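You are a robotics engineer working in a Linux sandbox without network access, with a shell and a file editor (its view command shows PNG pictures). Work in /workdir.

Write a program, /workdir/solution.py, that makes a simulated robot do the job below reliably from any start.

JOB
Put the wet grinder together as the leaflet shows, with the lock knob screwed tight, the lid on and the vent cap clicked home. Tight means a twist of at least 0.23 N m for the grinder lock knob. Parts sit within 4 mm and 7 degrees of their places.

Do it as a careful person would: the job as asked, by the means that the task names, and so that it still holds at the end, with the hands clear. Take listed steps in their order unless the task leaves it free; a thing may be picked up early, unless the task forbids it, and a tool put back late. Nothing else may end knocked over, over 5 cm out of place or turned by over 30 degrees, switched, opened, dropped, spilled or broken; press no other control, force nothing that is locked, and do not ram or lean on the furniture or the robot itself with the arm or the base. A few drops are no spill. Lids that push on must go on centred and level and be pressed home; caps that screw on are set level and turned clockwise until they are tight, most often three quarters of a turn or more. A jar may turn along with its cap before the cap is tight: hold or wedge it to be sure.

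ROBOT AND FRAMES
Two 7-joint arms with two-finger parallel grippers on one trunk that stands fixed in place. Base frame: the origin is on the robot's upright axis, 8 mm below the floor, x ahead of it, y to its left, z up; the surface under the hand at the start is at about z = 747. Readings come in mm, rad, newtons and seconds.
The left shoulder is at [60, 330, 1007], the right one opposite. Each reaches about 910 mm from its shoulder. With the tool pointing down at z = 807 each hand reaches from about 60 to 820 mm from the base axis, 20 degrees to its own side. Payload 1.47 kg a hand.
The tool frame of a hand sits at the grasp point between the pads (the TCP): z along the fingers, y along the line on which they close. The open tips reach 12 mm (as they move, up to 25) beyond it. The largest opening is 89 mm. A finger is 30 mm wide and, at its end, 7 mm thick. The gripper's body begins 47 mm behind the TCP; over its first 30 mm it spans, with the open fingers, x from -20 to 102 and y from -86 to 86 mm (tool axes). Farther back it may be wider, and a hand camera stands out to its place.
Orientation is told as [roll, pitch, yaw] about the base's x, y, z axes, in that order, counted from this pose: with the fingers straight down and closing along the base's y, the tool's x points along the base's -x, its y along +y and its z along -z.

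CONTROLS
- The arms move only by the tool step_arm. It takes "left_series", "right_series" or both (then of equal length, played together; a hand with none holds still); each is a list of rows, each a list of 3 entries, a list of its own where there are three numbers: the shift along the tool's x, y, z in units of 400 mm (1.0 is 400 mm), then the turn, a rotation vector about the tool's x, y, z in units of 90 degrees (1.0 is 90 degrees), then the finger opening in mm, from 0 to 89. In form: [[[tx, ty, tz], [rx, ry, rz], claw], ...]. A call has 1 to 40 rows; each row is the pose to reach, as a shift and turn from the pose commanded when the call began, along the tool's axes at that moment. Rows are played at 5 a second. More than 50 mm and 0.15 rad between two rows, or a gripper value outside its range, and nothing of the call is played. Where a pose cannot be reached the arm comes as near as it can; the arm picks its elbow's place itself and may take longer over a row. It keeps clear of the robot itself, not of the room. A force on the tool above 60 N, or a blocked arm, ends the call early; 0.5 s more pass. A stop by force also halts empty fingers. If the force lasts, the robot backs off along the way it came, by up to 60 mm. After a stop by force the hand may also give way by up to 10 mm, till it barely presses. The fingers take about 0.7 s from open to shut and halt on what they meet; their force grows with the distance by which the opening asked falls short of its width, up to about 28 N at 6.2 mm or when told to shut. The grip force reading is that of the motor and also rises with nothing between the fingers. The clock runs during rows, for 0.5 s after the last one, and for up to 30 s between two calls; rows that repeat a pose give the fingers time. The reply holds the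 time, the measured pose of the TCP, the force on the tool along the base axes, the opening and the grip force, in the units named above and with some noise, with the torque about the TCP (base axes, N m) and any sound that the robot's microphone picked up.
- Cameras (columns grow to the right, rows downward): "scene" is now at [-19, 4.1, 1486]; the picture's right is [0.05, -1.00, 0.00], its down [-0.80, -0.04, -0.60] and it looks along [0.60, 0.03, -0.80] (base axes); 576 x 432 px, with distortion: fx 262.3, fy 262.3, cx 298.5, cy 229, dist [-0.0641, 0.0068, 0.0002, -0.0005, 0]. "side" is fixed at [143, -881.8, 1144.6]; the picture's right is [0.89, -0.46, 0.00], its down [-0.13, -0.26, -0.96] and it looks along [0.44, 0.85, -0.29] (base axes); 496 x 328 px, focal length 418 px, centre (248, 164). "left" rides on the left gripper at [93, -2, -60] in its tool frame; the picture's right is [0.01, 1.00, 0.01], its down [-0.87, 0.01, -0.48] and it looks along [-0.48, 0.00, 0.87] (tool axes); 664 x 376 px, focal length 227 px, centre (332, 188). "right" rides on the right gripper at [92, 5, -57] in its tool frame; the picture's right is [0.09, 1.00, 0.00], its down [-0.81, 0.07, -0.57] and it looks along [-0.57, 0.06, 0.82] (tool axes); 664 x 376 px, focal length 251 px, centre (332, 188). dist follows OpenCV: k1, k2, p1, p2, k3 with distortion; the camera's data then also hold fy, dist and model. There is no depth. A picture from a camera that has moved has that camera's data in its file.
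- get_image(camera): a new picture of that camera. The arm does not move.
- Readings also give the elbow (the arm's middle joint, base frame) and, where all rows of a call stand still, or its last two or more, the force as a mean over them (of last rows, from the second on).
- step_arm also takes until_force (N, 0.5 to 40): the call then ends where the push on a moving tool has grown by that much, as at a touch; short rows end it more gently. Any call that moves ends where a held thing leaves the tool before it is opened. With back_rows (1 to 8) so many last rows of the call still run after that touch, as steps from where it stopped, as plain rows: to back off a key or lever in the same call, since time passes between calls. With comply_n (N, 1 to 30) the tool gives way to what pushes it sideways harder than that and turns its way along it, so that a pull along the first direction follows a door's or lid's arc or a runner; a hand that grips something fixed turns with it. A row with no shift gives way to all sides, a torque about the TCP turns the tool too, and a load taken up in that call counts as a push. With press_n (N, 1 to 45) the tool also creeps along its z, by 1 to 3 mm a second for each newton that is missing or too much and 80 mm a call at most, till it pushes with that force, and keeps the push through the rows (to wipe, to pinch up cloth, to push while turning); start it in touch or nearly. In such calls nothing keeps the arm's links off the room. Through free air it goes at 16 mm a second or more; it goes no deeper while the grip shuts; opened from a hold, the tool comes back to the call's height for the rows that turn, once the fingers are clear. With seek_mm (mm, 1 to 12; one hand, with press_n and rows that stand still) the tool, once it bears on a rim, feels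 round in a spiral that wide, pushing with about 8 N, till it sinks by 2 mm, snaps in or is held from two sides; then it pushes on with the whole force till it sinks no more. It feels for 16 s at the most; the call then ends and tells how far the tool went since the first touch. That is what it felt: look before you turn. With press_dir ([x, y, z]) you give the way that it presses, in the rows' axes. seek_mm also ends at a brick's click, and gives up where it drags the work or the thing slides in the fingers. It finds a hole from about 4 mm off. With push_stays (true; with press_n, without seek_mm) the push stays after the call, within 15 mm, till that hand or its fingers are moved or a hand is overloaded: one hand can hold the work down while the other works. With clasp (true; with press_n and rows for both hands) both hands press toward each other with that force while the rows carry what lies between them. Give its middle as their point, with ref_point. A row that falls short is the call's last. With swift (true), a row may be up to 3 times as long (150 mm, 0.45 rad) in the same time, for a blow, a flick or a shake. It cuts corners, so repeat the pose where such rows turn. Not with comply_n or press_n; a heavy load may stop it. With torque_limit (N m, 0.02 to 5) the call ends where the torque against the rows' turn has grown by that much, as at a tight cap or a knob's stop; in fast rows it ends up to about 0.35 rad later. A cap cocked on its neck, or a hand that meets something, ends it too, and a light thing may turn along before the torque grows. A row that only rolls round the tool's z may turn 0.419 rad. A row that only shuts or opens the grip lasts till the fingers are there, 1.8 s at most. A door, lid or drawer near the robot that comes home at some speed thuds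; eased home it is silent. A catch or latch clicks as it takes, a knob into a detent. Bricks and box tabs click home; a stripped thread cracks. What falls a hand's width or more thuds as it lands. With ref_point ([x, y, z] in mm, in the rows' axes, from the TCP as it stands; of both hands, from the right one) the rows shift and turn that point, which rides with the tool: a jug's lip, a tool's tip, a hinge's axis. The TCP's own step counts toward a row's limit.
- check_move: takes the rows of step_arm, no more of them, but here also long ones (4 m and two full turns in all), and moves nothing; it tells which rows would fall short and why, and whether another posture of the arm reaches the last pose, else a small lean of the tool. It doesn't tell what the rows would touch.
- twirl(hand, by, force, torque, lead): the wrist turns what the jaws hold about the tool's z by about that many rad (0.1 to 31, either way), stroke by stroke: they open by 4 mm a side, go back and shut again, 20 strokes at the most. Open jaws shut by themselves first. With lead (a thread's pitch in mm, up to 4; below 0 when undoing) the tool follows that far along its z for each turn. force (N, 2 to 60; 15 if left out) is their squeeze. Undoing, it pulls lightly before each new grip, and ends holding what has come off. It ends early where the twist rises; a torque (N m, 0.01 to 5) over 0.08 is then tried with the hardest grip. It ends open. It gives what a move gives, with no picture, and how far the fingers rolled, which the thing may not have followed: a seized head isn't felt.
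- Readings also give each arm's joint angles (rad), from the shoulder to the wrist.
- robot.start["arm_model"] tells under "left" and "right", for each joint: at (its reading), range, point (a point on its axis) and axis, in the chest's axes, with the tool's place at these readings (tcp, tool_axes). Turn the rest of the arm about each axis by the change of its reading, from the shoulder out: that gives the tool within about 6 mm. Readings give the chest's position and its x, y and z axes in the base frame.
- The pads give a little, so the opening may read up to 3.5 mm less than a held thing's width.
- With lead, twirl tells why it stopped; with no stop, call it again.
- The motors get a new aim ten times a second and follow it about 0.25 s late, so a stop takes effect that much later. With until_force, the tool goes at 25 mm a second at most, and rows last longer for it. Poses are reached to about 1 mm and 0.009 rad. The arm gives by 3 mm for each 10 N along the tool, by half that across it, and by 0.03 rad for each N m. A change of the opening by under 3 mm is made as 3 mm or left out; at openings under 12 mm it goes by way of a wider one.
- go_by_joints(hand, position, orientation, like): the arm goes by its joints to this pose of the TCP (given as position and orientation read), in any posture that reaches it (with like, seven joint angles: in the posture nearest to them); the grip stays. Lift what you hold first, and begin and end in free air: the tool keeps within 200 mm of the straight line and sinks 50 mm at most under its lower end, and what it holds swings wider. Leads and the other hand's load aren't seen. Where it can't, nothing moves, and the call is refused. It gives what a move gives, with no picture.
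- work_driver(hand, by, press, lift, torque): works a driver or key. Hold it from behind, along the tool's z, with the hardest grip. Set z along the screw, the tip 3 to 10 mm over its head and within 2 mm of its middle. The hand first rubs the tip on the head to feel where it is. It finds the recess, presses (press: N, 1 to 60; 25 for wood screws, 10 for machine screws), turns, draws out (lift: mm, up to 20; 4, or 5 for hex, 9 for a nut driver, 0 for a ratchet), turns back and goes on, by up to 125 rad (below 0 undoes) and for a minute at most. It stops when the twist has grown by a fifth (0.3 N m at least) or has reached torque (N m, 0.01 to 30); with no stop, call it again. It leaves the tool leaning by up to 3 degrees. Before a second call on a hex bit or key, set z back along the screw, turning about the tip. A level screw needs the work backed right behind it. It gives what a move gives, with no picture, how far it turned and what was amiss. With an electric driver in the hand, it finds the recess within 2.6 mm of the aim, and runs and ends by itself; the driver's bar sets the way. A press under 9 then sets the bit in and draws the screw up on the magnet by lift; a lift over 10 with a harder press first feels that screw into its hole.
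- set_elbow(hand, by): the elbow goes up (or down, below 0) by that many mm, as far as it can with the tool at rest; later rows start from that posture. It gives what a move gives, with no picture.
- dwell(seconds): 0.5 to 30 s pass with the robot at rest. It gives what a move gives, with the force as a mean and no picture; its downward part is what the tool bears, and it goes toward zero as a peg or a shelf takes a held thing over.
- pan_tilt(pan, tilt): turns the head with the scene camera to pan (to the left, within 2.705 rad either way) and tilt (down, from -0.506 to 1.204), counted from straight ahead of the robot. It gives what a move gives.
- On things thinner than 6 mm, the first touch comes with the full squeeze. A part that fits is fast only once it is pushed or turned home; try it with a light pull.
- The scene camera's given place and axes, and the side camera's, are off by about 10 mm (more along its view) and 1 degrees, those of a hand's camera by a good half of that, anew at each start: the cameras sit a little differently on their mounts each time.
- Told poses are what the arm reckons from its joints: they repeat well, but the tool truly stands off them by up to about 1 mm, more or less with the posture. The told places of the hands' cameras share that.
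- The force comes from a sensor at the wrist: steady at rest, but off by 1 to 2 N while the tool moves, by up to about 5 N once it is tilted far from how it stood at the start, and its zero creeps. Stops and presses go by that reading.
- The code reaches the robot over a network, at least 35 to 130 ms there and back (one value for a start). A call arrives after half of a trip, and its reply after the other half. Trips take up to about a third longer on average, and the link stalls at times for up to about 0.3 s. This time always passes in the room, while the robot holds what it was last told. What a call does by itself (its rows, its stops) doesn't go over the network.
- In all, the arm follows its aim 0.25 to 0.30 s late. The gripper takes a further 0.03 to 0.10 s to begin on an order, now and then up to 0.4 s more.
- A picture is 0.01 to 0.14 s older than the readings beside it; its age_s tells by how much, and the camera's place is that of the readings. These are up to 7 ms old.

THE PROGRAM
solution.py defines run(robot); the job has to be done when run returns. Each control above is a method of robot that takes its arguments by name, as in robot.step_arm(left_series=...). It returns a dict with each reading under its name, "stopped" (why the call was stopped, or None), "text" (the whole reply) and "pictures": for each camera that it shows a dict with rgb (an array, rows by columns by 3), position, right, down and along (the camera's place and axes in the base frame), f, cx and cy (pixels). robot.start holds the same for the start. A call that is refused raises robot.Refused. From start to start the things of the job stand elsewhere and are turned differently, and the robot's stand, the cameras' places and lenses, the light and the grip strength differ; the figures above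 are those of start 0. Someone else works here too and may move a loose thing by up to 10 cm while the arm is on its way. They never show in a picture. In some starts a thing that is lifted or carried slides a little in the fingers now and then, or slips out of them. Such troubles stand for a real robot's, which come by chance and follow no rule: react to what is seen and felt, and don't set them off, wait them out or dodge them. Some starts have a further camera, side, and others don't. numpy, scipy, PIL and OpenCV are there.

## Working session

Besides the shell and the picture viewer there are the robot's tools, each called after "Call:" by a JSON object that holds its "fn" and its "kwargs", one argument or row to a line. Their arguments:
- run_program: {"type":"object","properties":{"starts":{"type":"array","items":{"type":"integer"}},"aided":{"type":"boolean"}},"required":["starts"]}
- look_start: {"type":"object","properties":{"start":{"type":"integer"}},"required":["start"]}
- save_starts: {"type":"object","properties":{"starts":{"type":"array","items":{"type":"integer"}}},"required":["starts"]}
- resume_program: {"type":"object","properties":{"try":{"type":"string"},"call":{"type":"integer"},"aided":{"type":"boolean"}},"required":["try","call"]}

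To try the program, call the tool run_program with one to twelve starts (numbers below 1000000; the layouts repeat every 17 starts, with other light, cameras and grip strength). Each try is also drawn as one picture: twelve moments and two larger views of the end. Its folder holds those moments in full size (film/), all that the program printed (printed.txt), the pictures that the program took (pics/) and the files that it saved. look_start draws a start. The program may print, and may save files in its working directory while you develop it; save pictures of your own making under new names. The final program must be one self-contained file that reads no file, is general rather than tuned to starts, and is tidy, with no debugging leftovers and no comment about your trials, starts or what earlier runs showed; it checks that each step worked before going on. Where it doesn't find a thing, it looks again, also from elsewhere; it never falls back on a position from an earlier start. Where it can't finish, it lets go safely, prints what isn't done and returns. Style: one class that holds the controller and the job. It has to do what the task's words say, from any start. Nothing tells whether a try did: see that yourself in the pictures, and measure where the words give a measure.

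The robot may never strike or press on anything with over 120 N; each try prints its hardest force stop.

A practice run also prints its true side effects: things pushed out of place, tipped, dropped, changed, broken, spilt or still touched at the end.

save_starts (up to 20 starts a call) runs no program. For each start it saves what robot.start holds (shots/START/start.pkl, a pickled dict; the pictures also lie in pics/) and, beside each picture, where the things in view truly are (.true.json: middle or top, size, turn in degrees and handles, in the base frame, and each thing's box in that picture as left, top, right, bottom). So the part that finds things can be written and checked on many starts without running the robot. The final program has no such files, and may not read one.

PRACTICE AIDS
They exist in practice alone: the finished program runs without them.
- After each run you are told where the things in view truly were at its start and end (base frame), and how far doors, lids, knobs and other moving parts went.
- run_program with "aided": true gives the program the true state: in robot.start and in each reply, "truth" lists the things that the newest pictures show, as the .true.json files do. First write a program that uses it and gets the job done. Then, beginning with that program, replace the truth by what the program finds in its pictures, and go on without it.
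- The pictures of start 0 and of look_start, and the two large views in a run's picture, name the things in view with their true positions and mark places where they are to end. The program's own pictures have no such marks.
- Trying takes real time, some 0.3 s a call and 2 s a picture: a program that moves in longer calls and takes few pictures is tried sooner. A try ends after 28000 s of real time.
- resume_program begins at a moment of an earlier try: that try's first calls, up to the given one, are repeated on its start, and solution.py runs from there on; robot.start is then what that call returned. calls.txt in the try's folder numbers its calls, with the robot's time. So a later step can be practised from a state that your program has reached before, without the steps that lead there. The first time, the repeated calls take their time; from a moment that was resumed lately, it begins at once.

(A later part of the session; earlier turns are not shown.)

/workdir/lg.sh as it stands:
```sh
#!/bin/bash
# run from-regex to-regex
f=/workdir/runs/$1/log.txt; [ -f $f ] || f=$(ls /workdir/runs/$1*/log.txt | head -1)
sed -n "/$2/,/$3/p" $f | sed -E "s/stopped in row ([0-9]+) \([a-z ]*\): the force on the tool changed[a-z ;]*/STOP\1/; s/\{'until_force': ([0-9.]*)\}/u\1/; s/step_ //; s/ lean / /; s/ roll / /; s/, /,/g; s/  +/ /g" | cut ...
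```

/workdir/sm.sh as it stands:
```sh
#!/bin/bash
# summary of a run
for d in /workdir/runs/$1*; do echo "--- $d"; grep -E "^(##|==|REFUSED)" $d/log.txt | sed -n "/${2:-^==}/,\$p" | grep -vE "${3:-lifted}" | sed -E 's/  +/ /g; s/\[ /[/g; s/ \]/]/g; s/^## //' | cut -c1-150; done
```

```bash
cd /workdir && ./sm.sh 024_start0 '^==' 'lifted|hover'
```

```text
--- /workdir/runs/024_start0
== 42 seal 0 sim 59.3 real 88 calls 41
45 p12 sight seal 0.63 [-133.1 334.6 5.6] t 0.0 err [-0. -0. 0.6] tilt 0
48 p13 sight seal 0.58 [-132.9 334.9 5.6] t 0.0 err [0.2 0.2 0.6] tilt 0
57 p14 held seal 0.27 [8.7 35.3 270.2] t 0.2 moved [0. 0.1 -0.] err [0.4 -0.5 1.] tilt 0
57 p14 base base 0.54 [-0.7 0. -0.] t 0.0
75 seal lowered True -1.5/0 l az -106 lean 60 roll -0 [0.6 -0.8 55.7] err [-0. -1.4 -1.3] tilt 1 yaw 118.0
84 p15 base base 0.43 [1.2 -0.4 0.] t 0.0
84 p15 seated seal 0.45 [0.1 0.2 56.4] t 0.0 moved [0.1 0.1 -0.4] err [0.7 -0.8 -0.6] tilt 1
== 84 coupling 0 sim 154.9 real 224 calls 176
89 p16 sight coupling 0.4 [-286.7 136.7 4.6] t 21.5 err [-0.4 0.6 -0.4] tilt 23
92 p17 sight coupling 0.39 [-286.8 136.6 4.7] t 21.6 err [-0.5 0.6 -0.3] tilt 23
101 p18 held coupling 0.36 [9.4 33.9 273.2] t 0.2 moved [0. 0.1 0.] err [-0.4 -0.3 -0.1] tilt 2
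101 p18 base base 0.55 [-1. 0. -0.] t 0.0
108 coupling lowered True 36.0/36 l az -106 lean 40 roll 0 [0. -0.1 107.1] err [-0.4 -1. 0.] tilt 1 yaw 15.0
116 p19 base base 0.41 [0.6 0.1 0.] t 0.0
116 p19 seated coupling 0.32 [-0. -0. 70.] t 0.0 moved [-0. -0. -1.] err [0.2 0.1 -1.1] tilt 0
== 116 drum 0 sim 202.2 real 268 calls 218
120 p20 sight drum 0.5 [33. 337.4 46.1] t 0.0 err [0.2 1.5 0.] tilt 0
123 p21 sight drum 0.46 [32.9 337. 46.1] t 0.0 err [0.1 1.2 0.] tilt 0
132 p22 held drum 0.16 [-27.4 27.7 310.] t 0.2 moved [-2.7 2.8 -0.] err [-2.6 2.3 7.7] tilt 0
193 drum lowered False 10.6/0 l az -46 lean 35 roll -0 [-0.7 1.2 136.1] err [-1.4 2.3 11.] tilt 0 yaw -1.0
197 p23 held drum 0.13 [-29.8 30.4 310.] t 0.2 moved [-2.4 2.4 0.] err [-4. 4. 11.7] tilt 0
269 drum lowered False 15.9/0 l az -46 lean 35 roll 0 [-2.1 2.2 141.3] err [-2.8 3.4 16.1] tilt 0 yaw -1.0
270 SETBACK the drum sticks above its place
286 p26 base base 0.65 [0.9 0.1 0.] t 0.0
286 p26 find w0.81 next[(0.37, 0.03)] drum 0.52 [34.7 346.4 46.3] t 6.8 err [0.7 0.6 1.2] tilt 7
289 p27 sight drum 0.48 [34.2 347.1 46.2] t 6.9 err [0.2 1.4 1.2] tilt 7
292 p28 sight drum 0.41 [34.1 347. 46.2] t 6.9 err [0.2 1.2 1.1] tilt 7
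301 p29 held drum 0.26 [-33.5 0.4 308.1] t 0.4 moved [1.3 -0. -0.] err [1.7 0.2 4.8] tilt 3
319 drum lowered True 6.9/0 l az -1 lean 35 roll -0 [0.4 -0.8 132.1] err [1.5 0.4 7.] tilt 0 yaw 14.0
327 p30 base base 0.43 [-0.3 -0.2 0.] t 0.0
327 p30 seated drum 0.45 [-0.1 -0.1 125.7] t 0.1 moved [-0.1 -0.1 0.4] err [-0.3 0.9 0.5] tilt 0
== 327 bush 0 sim 482.6 real 947 calls 892
331 p31 sight bush 0.67 [-225.9 271.2 5.6] t 0.0 err [-1. -0.1 0.6] tilt 0
334 p32 sight bush 0.66 [-225.8 271. 5.6] t 0.0 err [-1. -0.3 0.6] tilt 0
REFUSED the robot refused a move (it found no way there; nothing moved) {'hand': 'left', 'position': [619.5209200621034, 6.727862335705716, 1052.60004
344 p33 held bush 0.51 [-35.1 -0.1 270.1] t 0.1 moved [0.2 -0. 0.] err [0.7 0.5 -0.1] tilt 0
344 p33 base base 0.54 [0.3 0. 0.] t 0.0
351 bush lowered True 21.0/21 l az -1 lean 40 roll -0 [-0.4 -0.6 124.8] err [0.7 0.4 0.7] tilt 0 yaw -141.0
359 p34 base base 0.48 [-0.5 -0.3 0.] t 0.0
359 p34 seated bush 0.34 [-0. -0. 102.3] t 0.0 moved [-0. -0. -1.7] err [0.6 -0.3 -1.8] tilt 0
== 359 holder 0 sim 527.7 real 987 calls 930
363 p35 sight holder 0.39 [-134.6 202.6 27.3] t 0.0 err [-0.2 -0.5 0.3] tilt 0 yaw 165.2 165.0
366 p36 sight holder 0.34 [-134.7 202.7 27.3] t 0.0 err [-0.3 -0.4 0.3] tilt 0 yaw 165.2 165.0
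375 p37 held holder 0.34 [-35.5 -0.5 292.] t 0.2 moved [-0.1 0. -0.] err [0.1 -0.2 -0.3] tilt 0 yaw -91.3 -91.0
375 p37 base base 0.55 [0.8 0.1 -0.] t 0.0
387 holder lowered True -0.1/0 l az -1 lean 40 roll -0 [-0. -0. 136.7] err [0.4 -0.2 -0.4] tilt 0 yaw -91.0
395 p38 base base 0.51 [-0.9 -0.2 0.] t 0.0
395 p38 seated holder 0.33 [0.1 0.2 138.] t 0.1 moved [0.1 0.2 1.1] err [-0.3 -0.2 0.9] tilt 0 yaw 88.9 -91.0
== 395 stone 90 sim 577.4 real 1056 calls 998
399 p39 sight stone 0.16 [-159.6 5.7 31.] t 0.0 err [-0.7 -0.8 1.] tilt 90 yaw -91.2 179.0
402 p40 sight stone 0.19 [-159.5 5.7 31.] t 0.0 err [-0.7 -0.7 1.] tilt 90 yaw -91.3 179.0
411 p41 held stone 0.25 [0.5 81.3 248.3] t 0.1 moved [-0. -0.2 0.] err [0.6 -1.2 1.1] tilt 90 yaw -91.0 179.0
411 p41 base base 0.59 [-0. -0.3 0.] t 0.0
411 p41 sight holder 0.41 [0.7 -0.2 136.9] t 0.0 err [0.2 -0.8 -0.2] tilt 0 yaw 88.5 -91.0
417 stone lowered True 0.3/0 l az -91 lean -0 roll 0 [1.2 45.9 129.5] err [-0.4 -1.7 0.4] tilt 90 yaw 178.0
== 420 stone -90 sim 612.6 real 1109 calls 1048
425 p42 sight stone 0.21 [-158.3 98.1 31.] t 0.0 err [1.2 1.3 1.] tilt 90 yaw 88.8 -1.0
428 p43 sight stone 0.22 [-158.2 98. 31.] t 0.0 err [1.3 1.1 1.] tilt 90 yaw 88.9 -1.0
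437 p44 held stone 0.21 [-0.3 -80. 247.6] t 0.0 moved [0. 1. -0.] err [0.8 1.5 0.4] tilt 90 yaw 88.7 -1.0
437 p44 base base 0.45 [0.7 -0.7 -0.] t 0.0
437 p44 sight holder 0.35 [0.1 1.5 136.9] t 0.0 err [0.4 0.2 -0.2] tilt 0 yaw 88.3 -92.0
443 stone lowered True 0.6/0 r az 88 lean -0 roll 0 [-0.3 -44.5 129.8] err [1.1 1.3 0.7] tilt 90 yaw -2.0
== 446 wiper 0 sim 653.9 real 1163 calls 1100
451 p45 sight wiper 0.54 [-152.6 -63. 31.5] t 0.0 err [-0.4 0.6 0.5] tilt 0 yaw 1.8 -178.0
454 p46 sight wiper 0.45 [-152.7 -63. 31.5] t 0.0 err [-0.5 0.5 0.5] tilt 0 yaw 1.6 -178.0
464 wiper pivoted [-245. 190. 31.5] err [-0.1 -0. 0.5] tilt 0 yaw -46.0
471 p47 held wiper 0.29 [13.5 0.9 249.9] t 0.1 moved [-0.3 0. -0.] err [-0.3 -0.7 -0.3] tilt 1 yaw 178.5 -2.0
471 p47 base base 0.61 [0.2 0.7 0.] t 0.0
471 p47 sight holder 0.41 [0.4 0. 136.9] t 0.0 err [0.8 0.4 -0.2] tilt 0 yaw 90.2 -90.0
477 wiper lowered True 0.5/0 l az 0 lean 15 roll -0 [48.9 0.6 133.1] err [0.2 0.1 -0.] tilt 1 yaw 0.0
485 p48 base base 0.52 [-0.5 0.1 0.] t 0.0
485 p48 seated wiper 0.37 [48.8 1. 133.3] t 0.1 moved [-0. -0. 0.7] err [-0.4 0.7 0.2] tilt 2 yaw 178.5 0.0
== 485 wiper 180 sim 713.4 real 1245 calls 1177
489 p49 sight wiper 0.44 [-152.2 -131.8 31.5] t 0.0 err [1.4 -0.3 -0.5] tilt 1 yaw -1.2 179.0
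492 p50 sight wiper 0.37 [-151.8 -131.9 31.5] t 0.0 err [1.8 -0.4 -0.5] tilt 1 yaw -1.1 179.0
501 p51 held wiper 0.42 [-82.8 -2. 249.3] t 0.2 moved [0.5 0. 0.] err [1.1 -0.9 -0.9] tilt 1 yaw 0.2 -180.0
501 p51 base base 0.51 [-0. -0.5 0.] t 0.0
501 p51 sight holder 0.42 [1.1 -0.2 136.9] t 0.0 err [0.9 -0.1 -0.2] tilt 0 yaw 89.7 -90.0
507 wiper lowered True -0.3/0 r az -0 lean 15 roll 0 [-47. -0.7 132.3] err [1.9 -0.8 -0.8] tilt 1 yaw 180.0
515 p52 base base 0.39 [-0.1 -0.4 0.] t 0.0
515 p52 seated wiper 0.28 [-47.3 -0.7 132.4] t 0.0 moved [-0.1 0.1 -0.2] err [0.4 -1.1 -0.8] tilt 2 yaw -0.9 180.0
== 515 keeper 0 sim 754.2 real 1297 calls 1228
518 p53 sight keeper 0.51 [-232.2 -353.6 5.2] t 0.0 err [0.2 -0.1 0.2] tilt 0
521 p54 sight keeper 0.43 [-232.2 -353.8 5.2] t 0.0 err [0.2 -0.4 0.2] tilt 0
530 p55 held keeper 0.43 [-35.3 -0.4 270.6] t 0.3 moved [0.3 -0. -0.] err [1.5 -0. 0.3] tilt 0
530 p55 base base 0.55 [1. 0.2 0.] t 0.0
536 keeper lowered True 0.9/0 r az -1 lean 30 roll -0 [0.2 -0.4 170.1] err [1. -0.5 0.9] tilt 0 yaw 58.0
544 p56 base base 0.45 [-0.5 0.2 0.] t 0.0
544 p56 seated keeper 0.29 [0.1 -0. 169.9] t 0.0 moved [0.1 -0.1 0.7] err [0.3 0.1 0.7] tilt 0
== 544 spring 0 sim 795.3 real 1358 calls 1287
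548 p57 sight spring 0.2 [-184.2 -347.2 10.4] t 0.0 err [1. -1.3 0.3] tilt 0
551 p58 sight spring 0.21 [-183.7 -345.5 10.4] t 0.0 err [1.4 0.4 0.3] tilt 0
559 p59 held spring 0.17 [-27.7 -16.2 275.5] t 0.1 moved [3. 1.7 0.] err [4.3 1.5 1.3] tilt 0
559 p59 base base 0.53 [0.2 0.1 0.] t 0.0
582 spring lowered True 1.3/0 r az 29 lean 28 roll 0 [2.3 1.2 186.] err [3.8 0.3 0.8] tilt 7 yaw -132.0
589 p60 base base 0.49 [-0.5 -0.5 0.] t 0.0
589 p60 seated spring 0.21 [0. -0. 192.] t 0.0 moved [0. -0. 7.2] err [-1. -1.3 7.8] tilt 0
635 spring lowered False 8.6/0 r az 29 lean 28 roll -0 [0.8 -0.3 192.3] err [-0.2 -1.6 8.1] tilt 0 yaw -135.0
642 p61 base base 0.47 [0.3 0.2 0.] t 0.0
642 p61 seated spring 0.16 [0. -0.1 192.4] t 0.0 moved [0. -0.1 7.7] err [-0.7 -0.2 8.3] tilt 0
695 spring lowered False 7.8/0 r az 29 lean 28 roll -0 [0.9 -0.5 192.3] err [0.2 -0.7 7.2] tilt 0 yaw -135.0
702 p62 base base 0.46 [0.2 0. 0.] t 0.0
702 p62 seated spring 0.21 [0. 0. 188.] t 0.0 moved [0. 0. 3.3] err [-0.5 -1.1 3.8] tilt 0
749 spring lowered False 5.0/0 r az 29 lean 28 roll -0 [0.9 0.2 188.9] err [0.4 -0.9 3.7] tilt 0 yaw -136.0
757 p63 base base 0.47 [-0. 0.1 0.] t 0.0
757 p63 seated spring 0.22 [0. -0. 192.1] t 0.0 moved [0. -0. 7.4] err [-0.5 -1. 7.9] tilt 0
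802 spring lowered False 9.9/0 r az 29 lean 28 roll -0 [0.4 -1. 193.8] err [-0.2 -2.1 9.6] tilt 0 yaw -136.0
809 p64 base base 0.45 [0.2 0.1 0.] t 0.0
809 p64 seated spring 0.19 [0.1 -0.1 191.9] t 0.0 moved [0.1 -0.1 7.2] err [-0.3 -1. 7.7] tilt 0
855 spring lowered False 8.5/0 r az 29 lean 28 roll -0 [0.6 -0.8 192.] err [-0.8 -1.7 7.9] tilt 0 yaw -136.0
862 p65 base base 0.47 [0.1 -0.1 0.] t 0.0
862 p65 seated spring 0.16 [0.1 -0.1 186.7] t 0.0 moved [0.1 -0.1 2.] err [-0.2 -0.1 2.5] tilt 0
== 862 collar 0 sim 1210.1 real 3417 calls 3339
866 p66 sight collar 0.43 [-119.4 -442.3 -6.1] t 0.0 err [-0.2 -0.8 -0.1] tilt 0
869 p67 sight collar 0.39 [-119.3 -442.7 -6.1] t 0.0 err [-0.1 -1.2 -0.1] tilt 0
877 p68 held collar 0.24 [-29.9 -18.3 269.4] t 0.2 moved [0.1 0.1 -0.] err [1.5 -0.8 1.1] tilt 0
877 p68 base base 0.52 [0.7 0.2 0.] t 0.0
883 collar lowered True 1.1/0 r az 29 lean 25 roll -0 [0.1 0. 201.4] err [1.6 -0.8 1.2] tilt 0 yaw -1.0
890 p69 base base 0.5 [-0.9 -0.3 0.] t 0.0
890 p69 seated collar 0.31 [0. -0. 200.6] t 0.0 moved [0. -0. 0.3] err [0.6 -1.1 0.4] tilt 0
== 890 knob 0 sim 1247.8 real 3470 calls 3391
895 p70 sight knob 0.23 [-289.2 -176.9 -0.] t 14.8 err [1.7 -0.8 -2.] tilt 10
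898 p71 sight knob 0.22 [-289.2 -176.9 -0.] t 15.2 err [1.7 -0.8 -2.] tilt 10
907 p72 held knob 0.28 [-29.8 17.7 277.3] t 0.1 moved [0.3 -0.2 0.] err [1.1 -0.9 -3.] tilt 5
907 p72 base base 0.62 [-0.1 0.3 0.] t 0.0
912 knob lowered True 4.8/0 l az -31 lean 25 roll 0 [1.2 0.2 222.5] err [0.8 -0.6 -2.7] tilt 4 yaw -40.0
912 knob range -80 90 stroke 135 [1.2 0.2 222.5] err [0.8 -0.6 -2.7] tilt 4 yaw -40.0
1029 p73 base base 0.63 [-0.7 0.4 0.] t 0.0
1029 p73 seated knob 0.1 [0. 0. 215.1] t 0.0 moved [0. 0. -2.6] err [-1.2 -0.4 -2.1] tilt 0
== 1029 vent 0 sim 1523.8 real 4970 calls 4889
1033 p74 sight vent 0.49 [-217.6 -283.3 7.5] t 0.0 err [0.4 -0.6 0.5] tilt 0
1036 p75 sight vent 0.42 [-217.4 -283.4 7.5] t 0.0 err [0.6 -0.7 0.5] tilt 0
1045 p76 held vent 0.27 [-34. -154.4 190.3] t 0.2 moved [-0.1 -0. -0.] err [1.1 -0.1 1.1] tilt 0
1045 p76 base base 0.44 [1.1 -1.6 0.] t 0.0
1056 vent lowered True 0.5/0 r az 14 lean 10 roll 0 [0.3 -144. 137.7] err [0.7 -0.9 0.6] tilt 0 yaw 33.0
1064 p77 base base 0.49 [-0.2 -0.1 -0.] t 0.0
1064 p77 seated vent 0.26 [-0. -145.4 138.1] t 0.0 moved [-0. 0.1 0.9] err [0.1 -2.3 1.] tilt 0
== 1064 lid 0 sim 1566.2 real 5116 calls 5032
1068 p78 sight lid 0.24 [8.4 -314.9 21.6] t 0.0 err [0.4 -0.8 0.6] tilt 0
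1071 p79 sight lid 0.22 [8.2 -315.2 21.6] t 0.0 err [0.2 -1.1 0.6] tilt 0
1080 p80 held lid 0.19 [-30.6 -17.7 292.4] t 0.1 moved [0.1 0.1 -0.] err [0.8 -1.2 1.1] tilt 0
1080 p80 base base 0.49 [0.2 1.1 0.] t 0.0
1093 lid lowered True -1.3/0 r az 29 lean 30 roll 0 [-0.2 0.5 183.6] err [-0.2 -0.6 -1.6] tilt 0 yaw 167.0
1101 p81 base base 0.45 [0.1 -0.1 0.] t 0.0
1101 p81 seated lid 0.23 [0.2 0.1 182.6] t 0.3 moved [0.2 0.1 -2.4] err [0.3 -1.1 -2.5] tilt 0
```

```bash
cd /workdir && ./sm.sh 024_start4 '^==' 'lifted|hover|base base'
```

```text
--- /workdir/runs/024_start4
== 42 seal 0 sim 57.8 real 88 calls 41
45 p12 sight seal 0.64 [-195.9 240.1 5.6] t 0.0 err [-1. -0.5 -1.7] tilt 0
48 p13 sight seal 0.6 [-196. 240.1 5.6] t 0.0 err [-1. -0.5 -1.7] tilt 0
58 p14 held seal 0.43 [17.5 29.6 270.] t 0.2 moved [-0.1 -0.3 -0.] err [-0.9 -0.6 -0.6] tilt 0
77 seal lowered True 0.9/0 l az -115 lean 60 roll 0 [1.1 1.3 58.] err [0.3 0.8 -1.3] tilt 1 yaw 143.0
86 p15 seated seal 0.52 [0.1 0.1 57.] t 0.0 moved [0.1 0.1 0.2] err [0.6 -0.5 -2.2] tilt 1
== 86 coupling 0 sim 156.6 real 231 calls 183
90 p16 sight coupling 0.45 [-215. 361.3 -2.8] t 0.0 err [-1.6 -0. -2.2] tilt 0
93 p17 sight coupling 0.42 [-214.7 361.1 -2.8] t 0.0 err [-1.3 -0.2 -2.2] tilt 0
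102 p18 held coupling 0.4 [17.7 29.7 272.8] t 0.3 moved [-0.2 -0.5 0.] err [-0.5 0.6 -1.8] tilt 0
109 coupling lowered True 36.0/36 l az -115 lean 40 roll 0 [-0. -0.3 106.4] err [-0.3 0.2 -0.7] tilt 0 yaw -130.0
117 p19 seated coupling 0.39 [-0. -0. 70.2] t 0.0 moved [-0. -0. -0.8] err [1.3 0.5 -3.] tilt 0
== 117 drum 0 sim 203.1 real 275 calls 225
121 p20 sight drum 0.43 [4.2 318.3 46.1] t 0.0 err [-0. 2.9 -1.2] tilt 0
124 p21 sight drum 0.36 [4.2 318.6 46.1] t 0.0 err [-0. 3.2 -1.2] tilt 0
127 p22 sight drum 0.41 [3.6 318.2 46.1] t 0.0 err [-0.6 2.7 -1.2] tilt 0
130 p23 sight drum 0.37 [3.6 318.5 46.1] t 0.0 err [-0.6 3. -1.2] tilt 0
139 p24 held drum 0.28 [-16.6 30. 309.6] t 0.1 moved [0.4 -0.5 0.] err [2.1 -1. -1.9] tilt 3
158 drum lowered True 6.2/0 l az -55 lean 35 roll 0 [0.8 -0.9 131.5] err [2.1 -1.3 -1.5] tilt 1 yaw 41.0
166 p25 seated drum 0.49 [-0. 0.1 125.7] t 0.1 moved [-0. 0.1 0.4] err [0.8 0.2 -1.3] tilt 0
== 166 bush 0 sim 266.9 real 367 calls 314
170 p26 sight bush 0.29 [-296.8 328.9 -3.1] t 0.7 err [1.9 1.1 0.5] tilt 0
173 p27 sight bush 0.24 [-295.5 329. -3.1] t 0.7 err [3.2 1.4 0.5] tilt 0
177 p28 sight bush 0.35 [-296.4 328.2 -3.1] t 0.7 err [2.4 0.5 0.5] tilt 0
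180 p29 sight bush 0.32 [-295.4 328.4 -3.1] t 0.7 err [3.4 0.8 0.5] tilt 0
188 p30 held bush 0.25 [16. 27.3 269.8] t 0.1 moved [-1.5 -3.3 -0.1] err [-2.6 -5.2 1.2] tilt 1
235 bush lowered False 51.4/14 l az -115 lean -30 roll 0 [-0.8 -2.2 155.2] err [-1.8 -5. 0.3] tilt 6 yaw 53.0
239 p31 held bush 0.26 [19.1 32.1 269.7] t 0.1 moved [3. 6.5 -0.] err [1. 2.1 0.1] tilt 6
246 bush lowered True 14.0/14 l az -115 lean -30 roll -0 [-0.4 -0. 117.8] err [0.6 1.3 0.7] tilt 6 yaw 53.0
254 p32 seated bush 0.3 [-0. -0. 103.5] t 0.0 moved [-0. -0. -0.5] err [0.6 0. -2.6] tilt 0
== 254 holder 0 sim 381.0 real 633 calls 576
258 p33 sight holder 0.38 [-275.2 239.1 27.3] t 0.0 err [0.3 1.4 -2.] tilt 0 yaw 167.4 -12.0
261 p34 sight holder 0.34 [-275.5 239.2 27.3] t 0.0 err [0.1 1.5 -2.] tilt 0 yaw 167.7 -12.0
270 p35 held holder 0.35 [-35.1 0. 291.7] t 0.1 moved [-0.4 -0. 0.] err [1.5 1. -0.8] tilt 0 yaw -85.0 -85.0
282 holder lowered True 0.4/0 l az 5 lean 40 roll -0 [0.4 -0.4 137.3] err [1.3 1. -0.6] tilt 0 yaw -85.0
290 p36 seated holder 0.36 [-0.1 -0.1 138.3] t 0.1 moved [-0.1 -0.2 1.4] err [0.6 1.3 0.3] tilt 0 yaw 94.9 -85.0
== 290 stone 90 sim 428.2 real 690 calls 632
290 SETBACK the left hand has no free way
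299 p39 find w0.76 next[(0.6, 0.08)] stone 0.21 [-158.7 6.6 33.8] t 89.0 err [0.1 0.7 1.6] tilt 90 yaw -84.7 -175.0
300 SETBACK the right hand has no free way
309 p42 find w0.76 next[(0.6, 0.08)] stone 0.2 [-158.9 6.5 33.6] t 90.1 err [0.1 0.7 1.3] tilt 90 yaw -84.7 -175.0
314 p43 sight stone 0.21 [-158.1 6.6 33.6] t 90.1 err [0.8 0.9 1.3] tilt 90 yaw -84.9 -175.0
317 p44 sight stone 0.21 [-158.3 6.9 33.5] t 90.1 err [0.7 1.2 1.2] tilt 90 yaw -84.3 -175.0
327 p45 held stone 0.09 [0.3 13.9 251.9] t 0.3 moved [-0.2 2.1 0.] err [-0.6 2.5 1.3] tilt 91 yaw -84.7 -173.0
327 p45 sight holder 0.33 [0.1 -0.6 136.9] t 0.0 err [0.5 0.5 -1.1] tilt 0 yaw 95.1 -85.0
332 stone lowered True 6.0/6 r az 95 lean 10 roll 0 [-0. 45.7 134.9] err [0.2 0.8 0.9] tilt 91 yaw -173.0
== 335 stone -90 sim 510.7 real 778 calls 700
339 p46 sight stone 0.18 [-158. 95.8 31.] t 0.0 err [0.9 -0.5 -1.3] tilt 90 yaw 95.6 5.0
342 p47 sight stone 0.18 [-158. 95.7 31.] t 0.0 err [0.9 -0.6 -1.3] tilt 90 yaw 95.0 5.0
351 p48 held stone 0.22 [0.1 -81.7 248.] t 0.2 moved [-0. 0.6 -0.] err [-0.2 0.5 -1.6] tilt 90 yaw 95.2 6.0
351 p48 sight holder 0.41 [0.4 0.1 136.9] t 0.0 err [0.8 -0.3 -1.1] tilt 0 yaw 94.5 -85.0
356 stone lowered True 6.7/0 r az 95 lean -0 roll 0 [-0.4 -46. 135.9] err [0.2 0.6 -2.1] tilt 90 yaw 5.0
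== 359 wiper 0 sim 542.7 real 829 calls 749
364 p49 sight wiper 0.48 [-161.6 -64.7 31.5] t 0.0 err [-0.1 1.3 -1.8] tilt 0 yaw 14.8 -165.0
367 p50 sight wiper 0.49 [-161.5 -64.7 31.5] t 0.0 err [0. 1.3 -1.8] tilt 0 yaw 14.9 -165.0
376 p51 held wiper 0.27 [12.4 -0.3 250.1] t 0.3 moved [-1.6 -0.1 -0.] err [-1.1 0.4 -1.6] tilt 0 yaw -175.5 4.0
376 p51 sight holder 0.39 [0.3 0.5 136.9] t 0.0 err [-0.1 0.9 -1.1] tilt 0 yaw 95.2 -85.0
382 wiper lowered True 1.0/0 l az 5 lean 10 roll 0 [48.8 0.5 133.6] err [-0.7 0.3 -1.4] tilt 0 yaw 5.0
390 p52 seated wiper 0.41 [48.7 0.5 133.4] t 0.0 moved [-0. -0. 0.8] err [0.5 1.4 -0.6] tilt 2 yaw -176.1 5.0
== 390 wiper 180 sim 589.0 real 895 calls 813
394 p53 sight wiper 0.48 [-155. -115.7 31.5] t 0.0 err [0.5 0. -1.8] tilt 0 yaw 13.2 -167.0
397 p54 sight wiper 0.4 [-155.1 -115.3 31.5] t 0.0 err [0.3 0.4 -1.8] tilt 0 yaw 12.8 -167.0
406 p55 held wiper 0.32 [-82.7 0.4 249.1] t 0.1 moved [0.6 0.1 -0.] err [1.2 -0.5 -1.5] tilt 1 yaw 5.4 -175.0
406 p55 sight holder 0.43 [0.8 0.1 136.9] t 0.0 err [-1.1 -0.3 -1.1] tilt 0 yaw 94.9 -85.0
419 wiper lowered True 1.3/0 r az 5 lean 10 roll 0 [-47.1 0.5 133.9] err [1. -0.2 -1.1] tilt 1 yaw -175.0
427 p56 seated wiper 0.29 [-47.6 0.4 132.6] t 0.0 moved [-0. 0.1 0.] err [1.7 -0.3 -1.4] tilt 2 yaw 5.0 -175.0
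== 427 keeper 0 sim 635.9 real 999 calls 915
431 p57 sight keeper 0.53 [-132.9 -284.6 5.2] t 0.0 err [0. 0.3 -2.2] tilt 0
434 p58 sight keeper 0.01 [-134.9 -283.6 5.2] t 0.0 err [26. -85.9 -2.2] tilt 0
434 SETBACK the keeper is not where it was
445 p61 find w0.84 next[(0.84, 0.09)] keeper 0.55 [-153.5 -197. 5.2] t 0.0 err [-0.5 0.2 -2.2] tilt 0
450 p62 sight keeper 0.53 [-152.6 -196.3 5.2] t 0.0 err [0.4 1. -2.2] tilt 0
453 p63 sight keeper 0.5 [-152.5 -196.4 5.2] t 0.0 err [0.5 0.8 -2.2] tilt 0
462 p64 held keeper 0.45 [-34. -1.3 270.1] t 0.1 moved [1. 0.1 0.] err [1.3 1.4 -0.5] tilt 0
468 keeper lowered True 0.6/0 l az 5 lean 30 roll 0 [0.1 -0.4 169.8] err [1.3 1.3 -1.1] tilt 0 yaw -164.0
476 p65 seated keeper 0.44 [-0.1 -0.1 170.7] t 0.0 moved [-0. -0.1 1.5] err [0.6 1.1 -0.2] tilt 0
== 476 spring 0 sim 704.8 real 1063 calls 975
480 p66 sight spring 0.33 [-247.9 -346.3 10.4] t 0.0 err [-0.8 0. -2.] tilt 0
483 p67 sight spring 0.26 [-247.9 -346.4 10.4] t 0.0 err [-0.9 -0.1 -2.] tilt 0
492 p68 held spring 0.19 [-31. -17.9 274.9] t 0.2 moved [-0.7 -0.5 0.] err [-0.7 -0.4 -2.7] tilt 0
498 spring lowered True -1.0/0 r az 35 lean 28 roll -0 [-0. 0.1 183.7] err [-0.1 -0.5 -2.2] tilt 0 yaw 13.0
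505 p69 seated spring 0.28 [0. 0. 186.7] t 0.0 moved [0. 0. 2.] err [0.4 -0.3 0.9] tilt 0
== 505 collar 0 sim 746.4 real 1104 calls 1015
509 p70 sight collar 0.51 [-247.6 -411.7 5.2] t 0.0 err [-0.8 0. -2.2] tilt 0
512 p71 sight collar 0.46 [-247.7 -411.6 5.2] t 0.0 err [-0.9 0.2 -2.2] tilt 0
520 p72 held collar 0.29 [-29.8 -17.7 270.] t 0.1 moved [0.1 0.1 -0.] err [0.3 0.3 -0.5] tilt 0
526 collar lowered True 0.5/0 r az 35 lean 25 roll 0 [0.3 0.2 200.8] err [0.6 0.8 -1.] tilt 0 yaw 51.0
533 p73 seated collar 0.26 [0. -0. 200.6] t 0.0 moved [0. 0. 0.3] err [0.4 0.7 -1.2] tilt 0
== 533 knob 0 sim 783.4 real 1148 calls 1058
537 p74 sight knob 0.23 [-243.5 -176. 12.2] t 0.0 err [-0.9 1.9 -2.2] tilt 0
540 p75 sight knob 0.22 [-243.5 -175.8 12.2] t 0.0 err [-1. 2.1 -2.2] tilt 0
543 p76 sight knob 0.22 [-243.3 -175.1 12.2] t 0.0 err [-0.8 2.8 -2.2] tilt 0
552 p77 held knob 0.19 [-32.7 -19.4 276.6] t 0.2 moved [-2.4 -1.7 -0.] err [-0.5 -0.7 -1.] tilt 0
561 knob lowered True 7.4/0 r az 35 lean 28 roll -0 [-0.7 -0.5 225.1] err [-0.4 -0.9 -1.7] tilt 0 yaw -91.0
561 knob range -100 90 stroke 135 [-0.7 -0.5 225.1] err [-0.4 -0.9 -1.7] tilt 0 yaw -91.0
692 p78 seated knob 0.16 [0. 0.1 214.3] t 0.0 moved [-0. 0.1 -3.4] err [0.4 0.7 -4.4] tilt 0
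699 knob lowered True -2.6/0 r az 35 lean 28 roll -0 [0.1 0. 215.1] err [0.5 0.7 -3.7] tilt 0 yaw -112.0
699 knob range -100 90 stroke 135 [0.1 0. 215.1] err [0.5 0.7 -3.7] tilt 0 yaw -112.0
718 p79 seated knob 0.15 [0. 0. 214.3] t 0.0 moved [-0. 0. -3.4] err [0.4 0.6 -4.5] tilt 0
725 knob lowered True -1.9/0 r az 35 lean 28 roll -0 [-0. -0.1 215.8] err [0.4 0.5 -3.] tilt 0 yaw -132.0
725 knob range -100 90 stroke 135 [-0. -0.1 215.8] err [0.4 0.5 -3.] tilt 0 yaw -132.0
743 p80 seated knob 0.16 [0. 0. 214.1] t 0.0 moved [0. 0. -3.6] err [0.3 0.6 -4.6] tilt 0
751 knob lowered True -2.6/0 r az 35 lean 28 roll -0 [0.1 -0.1 215.1] err [0.4 0.5 -3.7] tilt 0 yaw -153.0
751 knob range -100 90 stroke 135 [0.1 -0.1 215.1] err [0.4 0.5 -3.7] tilt 0 yaw -153.0
769 p81 seated knob 0.16 [0. -0. 214.1] t 0.0 moved [0. -0. -3.6] err [0.4 0.4 -4.7] tilt 0
776 knob lowered True -3.0/0 r az 35 lean 28 roll -0 [0.1 0. 214.7] err [0.5 0.5 -4.1] tilt 0 yaw -169.0
776 knob range -100 90 stroke 135 [0.1 0. 214.7] err [0.5 0.5 -4.1] tilt 0 yaw -169.0
798 p82 seated knob 0.17 [0. 0. 214.3] t 0.0 moved [0. 0. -3.4] err [0.4 0.5 -4.4] tilt 0
805 knob lowered True -2.4/0 r az 35 lean 28 roll -0 [-0.3 -0.1 215.3] err [0. 0.4 -3.5] tilt 0 yaw -171.0
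805 knob range -100 90 stroke 135 [-0.3 -0.1 215.3] err [0. 0.4 -3.5] tilt 0 yaw -171.0
823 p83 seated knob 0.16 [0. 0. 214.1] t 0.0 moved [0. 0. -3.6] err [0.2 0.3 -4.7] tilt 0
830 knob lowered True -2.3/0 r az 35 lean 28 roll -0 [-0.2 -0.1 215.4] err [-0. 0.2 -3.4] tilt 0 yaw -170.0
830 knob range -100 100 stroke 135 [-0.2 -0.1 215.4] err [-0. 0.2 -3.4] tilt 0 yaw -170.0
849 p84 seated knob 0.16 [0. 0. 214.2] t 0.0 moved [0. 0. -3.5] err [0.2 0.3 -4.5] tilt 0
856 knob lowered True -2.8/0 r az 35 lean 28 roll -0 [0.1 -0. 214.9] err [0.3 0.2 -3.9] tilt 0 yaw -171.0
856 knob range -100 90 stroke 135 [0.1 -0. 214.9] err [0.3 0.2 -3.9] tilt 0 yaw -171.0
875 p85 seated knob 0.17 [0. 0. 214.2] t 0.0 moved [0. 0. -3.5] err [0.1 0.6 -4.6] tilt 0
882 knob lowered True -2.5/0 r az 35 lean 28 roll -0 [0.3 -0.2 215.2] err [0.4 0.4 -3.6] tilt 0 yaw -172.0
882 knob range -100 90 stroke 135 [0.3 -0.2 215.2] err [0.4 0.4 -3.6] tilt 0 yaw -172.0
900 p86 seated knob 0.16 [0. 0. 214.4] t 0.0 moved [0. 0. -3.3] err [0.2 0.3 -4.4] tilt 0
907 knob lowered True -2.4/0 r az 35 lean 28 roll -0 [0.3 0.1 215.3] err [0.4 0.4 -3.5] tilt 0 yaw -172.0
907 knob range -100 90 stroke 135 [0.3 0.1 215.3] err [0.4 0.4 -3.5] tilt 0 yaw -172.0
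```

View /workdir/runs/024_start0/film.png

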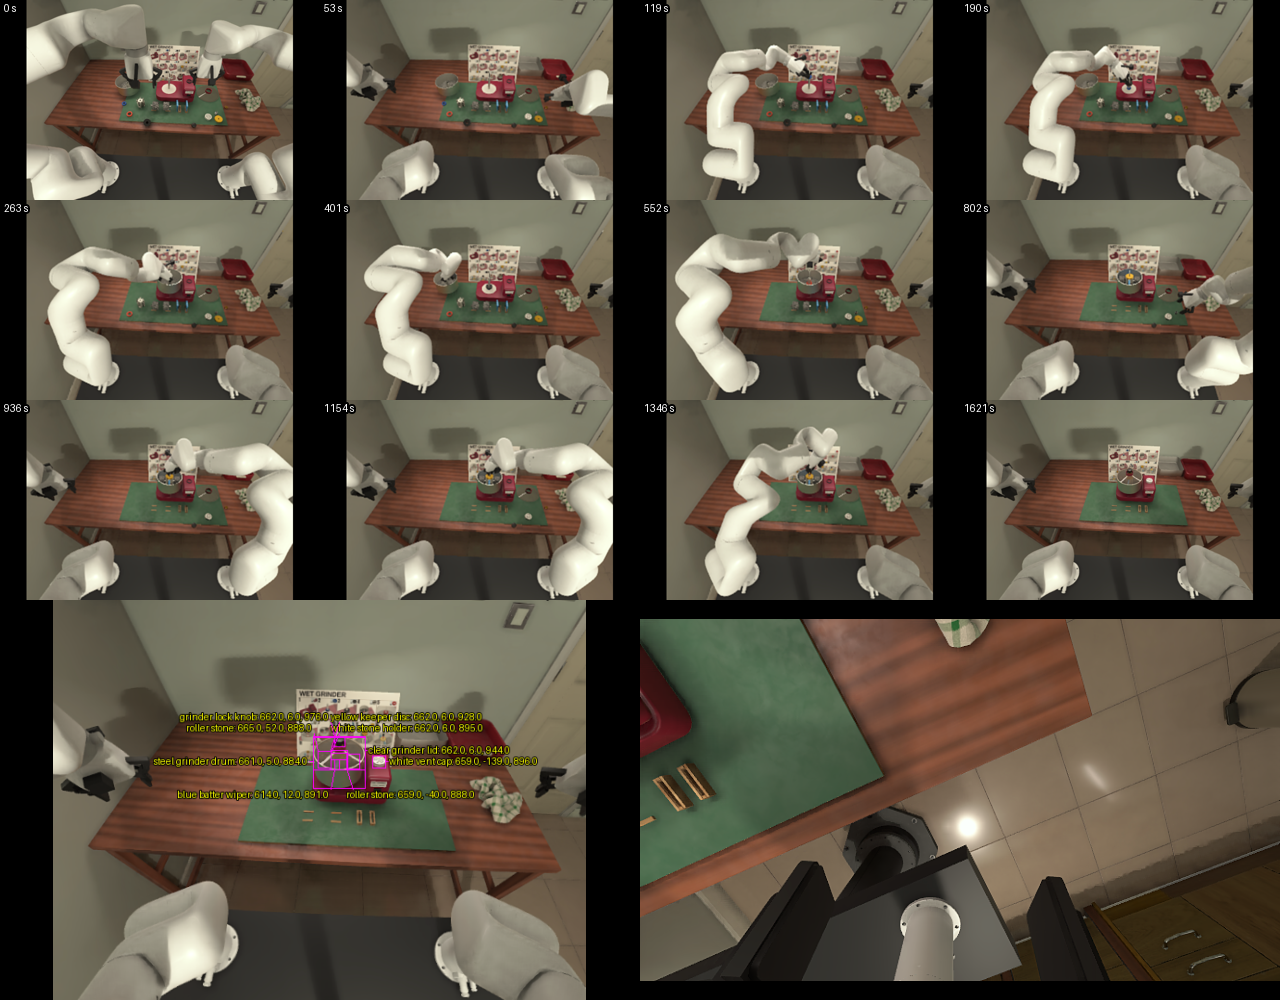

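```bash
cd /workdir && grep -l twirl runs/*/calls.txt; for r in 020 021 022; do for d in runs/${r}*; do echo $d $(stat -c '%w' $d/log.txt 2>/dev/null| cut -c12-19) $(stat -c '%y' $d/film.png | cut -c12-19); done; done; ./lg.sh 024_start4 '^660 ' '^770 ' 200 | grep -v '^##' | sed -E 's/\[ *[0-9.]+ +[0-9.-]+ +([0-9.]+) *\]/\1/' | grep -vE ' o (4[0-9]|8[0-9])\.' | cut -c1-135
```

```text
runs/020_start3 01:27:11 00:00:00
runs/021_start0 01:46:06 00:00:00
runs/021_start4 01:46:07 00:00:00
runs/022_start4 01:58:26 00:00:00
660 1050.3 r 980.2 az 49 28 -0 F [0.0,-0.9,-0.5] [0.1,-0.1,0.13] o 32.8 27.3 
661 1051.7 r 980.3 az 45 28 -0 F [-0.1,-1.1,-0.7] [0.16,-0.1,0.16] o 32.8 28.0 
662 1053.0 r 980.3 az 41 28 -0 F [-0.3,-1.3,-1.0] [0.15,-0.15,0.17] o 32.8 27.3 
663 1054.4 r 980.2 az 37 28 -0 F [0.1,-1.0,-0.8] [0.14,-0.09,0.15] o 32.8 28.3 
664 1055.8 r 980. az 33 28 -0 F [0.2,-1.0,-0.7] [0.11,-0.07,0.16] o 32.8 27.8 
668 1062.1 r 979.3 az 103 28 -0 F [2.0,0.0,-1.1] [0.16,-0.03,-0.01] o 33.6 27.9 
669 1063.0 r 979.3 az 102 28 -0 F [0.0,-0.1,-1.0] [0.1,-0.19,-0.3] o 33.6 27.8 {'torque_limit': 0.12} stopped in row 2 (right hand): th
670 1064.4 r 979.3 az 99 28 -0 F [0.5,-0.3,-0.9] [0.14,-0.04,0.15] o 33.6 27.9 
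671 1065.7 r 979.4 az 94 28 0 F [0.3,-0.5,-0.8] [0.14,-0.1,0.16] o 33.6 27.2 
672 1067.1 r 979.4 az 91 28 0 F [0.2,-1.3,-0.9] [0.19,-0.07,0.18] o 33.6 28.0 
673 1068.5 r 979.4 az 86 28 0 F [0.3,-0.7,-1.3] [0.18,-0.08,0.22] o 33.6 28.0 
674 1069.9 r 979.3 az 83 28 -0 F [0.5,-0.6,-0.6] [0.14,-0.08,0.19] o 33.6 27.8 
675 1071.3 r 979.2 az 78 28 0 F [0.9,-0.3,-0.6] [0.01,0.16,0.26] o 33.6 27.8 
676 1072.7 r 979.2 az 74 28 0 F [0.8,0.0,-1.1] [0.19,-0.13,0.18] o 33.6 27.8 
677 1074.0 r 979.3 az 71 28 0 F [2.0,-0.4,-0.9] [0.08,0.2,0.26] o 33.6 27.4 
678 1075.4 r 979.3 az 67 28 0 F [-0.5,-1.3,-0.7] [0.14,-0.17,0.31] o 33.6 27.7 
682 1081.0 r 979.4 az 103 28 -0 F [-1.9,-1.7,-0.8] [0.14,0.16,0.04] o 33.6 28.6 
683 1081.8 r 979.4 az 101 28 -0 F [-4.6,-2.4,0.7] [0.02,-0.21,-0.19] o 33.6 27.8 {'torque_limit': 0.12} stopped in row 2 (right hand): 
684 1083.2 r 979.4 az 99 28 -0 F [-0.9,-1.4,0.6] [0.08,-0.19,0.37] o 33.6 27.4 
698 1101.9 r 976.9 az 35 28 0 F [-0.2,-0.6,-0.7] [0.16,-0.15,0.02] o 33.6 24.4 
699 1103.2 r 976.9 az 35 28 0 F [-1.0,-1.3,-0.3] [0.09,-0.11,0.07] o 33.6 24.2 u3 STOP2
700 1104.0 r 976.9 az 35 28 0 F [-0.3,-1.2,2.1] [0.14,0.09,0.07] o 33.6 24.0 
701 1106.4 r 977. az 102 28 -0 F [-0.2,0.1,3.7] [0.14,0.1,-0.14] o 33.6 24.4 
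702 1110.4 r 976.7 az -31 28 0 F [-0.5,-1.9,3.1] [0.0,0.01,0.52] o 33.3 22.9 
703 1111.2 r 976.7 az -32 28 0 F [0.7,-0.9,-0.3] [0.32,-0.25,0.56] o 33.3 23.0 
707 1119.2 r 976.2 az 103 28 -0 F [3.0,0.6,-0.5] [-0.01,0.2,0.17] o 33.6 28.3 
708 1120.0 r 976.2 az 102 28 0 F [2.2,1.6,-0.8] [0.19,-0.09,-0.41] o 33.6 27.7 {'torque_limit': 0.12} stopped in row 2 (right hand): th
709 1121.4 r 976.3 az 99 28 0 F [3.1,3.0,-0.8] [0.23,-0.25,0.16] o 33.3 27.5 
710 1122.8 r 976.3 az 95 28 0 F [3.4,2.4,-0.8] [0.16,0.1,0.4] o 32.8 28.0 
724 1142.0 r 977.6 az 35 28 -0 F [-0.7,-1.3,0.3] [0.08,0.16,0.09] o 32.8 23.0 
725 1143.3 r 977.6 az 35 28 -0 F [-1.5,-1.5,0.3] [0.1,-0.2,0.12] o 32.8 23.3 u3 STOP2
726 1144.1 r 977.6 az 35 28 -0 F [-1.9,-2.2,2.9] [0.14,0.01,0.19] o 32.8 23.2 
727 1146.5 r 977.4 az 102 28 0 F [-1.6,-1.6,4.4] [0.15,0.03,-0.24] o 32.8 23.4 
728 1150.4 r 976.9 az -32 28 0 F [2.9,-2.2,3.1] [0.02,-0.1,0.61] o 33.6 24.9 
729 1151.2 r 977. az -32 28 0 F [4.5,-0.4,-0.4] [0.23,-0.26,0.56] o 33.6 24.7 
733 1160.4 r 976.8 az 103 28 -0 F [2.1,0.7,-1.1] [0.13,-0.31,-0.25] o 33.3 28.3 
734 1161.2 r 976.9 az 102 28 -0 F [1.8,0.3,-1.0] [0.26,0.22,-0.26] o 32.8 28.0 {'torque_limit': 0.12} stopped in row 2 (right hand): th
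735 1162.8 r 976.9 az 99 28 -0 F [3.4,1.5,0.0] [0.19,0.34,0.64] o 32.8 28.0 
749 1181.6 r 976.9 az 35 28 0 F [-1.3,-2.0,-0.1] [0.09,-0.1,0.12] o 33.3 24.5 
750 1182.6 r 976.9 az 35 28 0 F [1.8,-0.3,0.3] [0.16,0.07,0.11] o 33.3 24.7 u3 
751 1183.4 r 976.9 az 35 28 0 F [-0.1,-1.1,-0.1] [0.15,-0.25,0.11] o 33.3 24.0 u3 STOP1
752 1184.2 r 976.9 az 35 28 -0 F [-2.0,-2.5,3.1] [0.04,-0.04,0.11] o 33.3 24.4 
753 1186.6 r 976.9 az 102 28 0 F [1.3,2.3,3.7] [0.12,0.02,-0.36] o 32.8 23.7 
754 1190.7 r 976.5 az -32 28 -0 F [-1.8,-1.4,3.2] [0.05,-0.04,0.43] o 32.8 23.4 
755 1191.5 r 976.5 az -32 28 -0 F [-2.2,-0.2,1.3] [-0.17,0.01,0.25] o 32.8 23.6 
759 1199.6 r 977.3 az 103 28 -0 F [1.4,-1.0,0.2] [0.01,0.47,0.35] o 33.6 27.5 
760 1200.5 r 977.2 az 101 28 -0 F [1.0,0.6,-1.0] [0.3,0.01,-0.43] o 33.6 27.6 {'torque_limit': 0.12} stopped in row 2 (right hand): the
761 1201.9 r 977.1 az 99 28 0 F [2.3,0.5,-0.1] [0.19,0.27,0.53] o 33.6 27.5 
```

```bash
cd /workdir && ./lg.sh 024_start4 '^558 ' '^660 ' 200 | grep -v '^##' | sed -E 's/\[ *[0-9.]+ +[0-9.-]+ +([0-9.]+) *\]/\1/' | grep -E "torque_limit|^6[45]" | grep -vE ' o (4[0-9]|8[0-9])\.' | sed "s/{'torque_limit': 0.12}/TL/; s/(right hand).*//" | cut -c1-125; grep -E '^6(69|83) ' runs/024_start4/log.txt | cut -c150-; sed -n '669p;683p' runs/024_start4/calls.txt | cut -c1-500; ls runs/; ls runs/024_start4 | head -50 | tr '\n' ' '
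```

```text
570 837.0 r 985.4 az -32 28 -0 F [3.7,0.3,-0.7] [0.02,-0.06,0.05] o 33.6 27.6 TL 
575 848.9 r 985.1 az -33 28 -0 F [3.2,-0.3,-0.3] [0.27,-0.09,0.06] o 33.3 28.1 TL 
580 860.9 r 985. az -33 28 -0 F [1.3,-0.5,-0.5] [0.39,-0.12,0.05] o 33.6 28.3 TL 
585 872.8 r 984.2 az -32 28 0 F [-1.1,0.6,-0.4] [0.03,-0.09,0.01] o 33.3 27.5 TL 
590 884.7 r 985.2 az -33 28 -0 F [0.5,-2.9,-0.5] [0.3,-0.06,0.01] o 33.6 27.9 TL 
595 896.8 r 984.3 az -32 28 -0 F [1.8,-0.4,0.0] [0.04,-0.25,0.07] o 33.3 28.0 TL 
600 909.5 r 982.9 az -32 28 -0 F [-0.8,-2.2,-0.4] [0.02,-0.13,0.05] o 33.6 27.6 TL 
605 922.2 r 983.3 az -33 28 -0 F [-1.1,0.3,-0.3] [0.26,-0.12,0.04] o 33.3 28.5 TL 
610 934.1 r 983.2 az -33 28 -0 F [1.5,-0.6,-0.6] [0.04,-0.1,0.04] o 33.6 27.6 TL 
615 946.2 r 982.7 az -32 28 -0 F [-0.2,-2.9,-0.3] [0.33,-0.16,0.03] o 32.8 28.0 TL 
620 958.3 r 982.2 az -32 28 0 F [2.3,3.2,-0.4] [-0.26,0.04,0.09] o 33.6 28.3 TL 
625 971.6 r 981.4 az -32 28 0 F [4.0,0.4,-0.7] [-0.29,0.23,0.09] o 32.8 28.3 TL 
630 984.9 r 982.1 az -33 28 -0 F [-2.1,-0.3,-0.4] [0.05,-0.28,0.05] o 33.6 28.3 TL 
635 996.8 r 981.3 az -33 28 0 F [-1.1,-1.0,-1.0] [0.1,-0.11,0.07] o 32.8 28.3 TL 
640 1008.7 r 981. az -32 28 -0 F [-1.3,-1.0,-0.4] [0.1,-0.07,0.03] o 33.6 27.9 TL 
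644 1016.6 r 980.8 az 103 28 0 F [1.4,-0.4,-0.9] [0.15,-0.04,-0.02] o 32.8 28.2 
645 1020.6 r 980.2 az -33 28 0 F [5.4,0.3,-0.7] [-0.22,0.02,0.09] o 32.8 27.8 TL 
649 1029.4 r 979.8 az 103 28 -0 F [-1.1,-1.2,-0.7] [0.16,-0.06,-0.03] o 33.6 28.4 
650 1033.5 r 979.4 az -32 28 -0 F [-4.2,0.1,-0.5] [0.35,-0.11,0.07] o 33.6 28.3 TL 
654 1041.5 r 980.2 az 103 28 -0 F [-0.1,-0.6,-1.0] [0.12,-0.04,-0.01] o 32.8 27.8 
655 1043.4 r 980.2 az 68 28 -0 F [-0.7,-0.9,-0.7] [0.18,-0.02,-0.09] o 32.8 27.3 TL stopped in row 5 
656 1044.8 r 980.2 az 65 28 -0 F [0.5,-0.7,-0.6] [0.13,-0.01,0.13] o 32.8 27.5 
657 1046.1 r 980.2 az 61 28 -0 F [0.2,-1.2,-0.7] [0.16,-0.05,0.15] o 32.8 27.4 
658 1047.5 r 980.2 az 57 28 -0 F [0.4,-1.0,-0.7] [0.11,-0.1,0.13] o 32.8 27.4 
659 1048.9 r 980.2 az 53 28 -0 F [-0.1,-1.1,-0.7] [0.12,-0.12,0.21] o 32.8 27.4 
w 2 (right hand): the torque grew by the amount asked; the commanded pose is  
row 2 (right hand): the torque grew by the amount asked; the commanded pose is  
669 1063.0 s step_arm
683 1081.8 s step_arm
002_start0
003_start0
004_start0
005_start0
007_start0
008_start0
009_start0
010_start0
011_start0
012_start0
013_start0
014_start0
015_start0
016_start0
017_start1
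017_start10
017_start2
017_start7
018_start1
018_start10
018_start2
019_start1
019_start3
019_start4
019_start5
020_start3
021_start0
021_start4
022_start4
023_start0
023_start4
024_start0
024_start4
calls.txt film film.png log.txt pics printed.txt shots.pkl solution.py state117.pkl state166.pkl state254.pkl state290.pkl state300.pkl state335.pkl state359.pkl state390.pkl state42.pkl state427.pkl state434.pkl state476.pkl state505.pkl state533.pkl state86.pkl 
```

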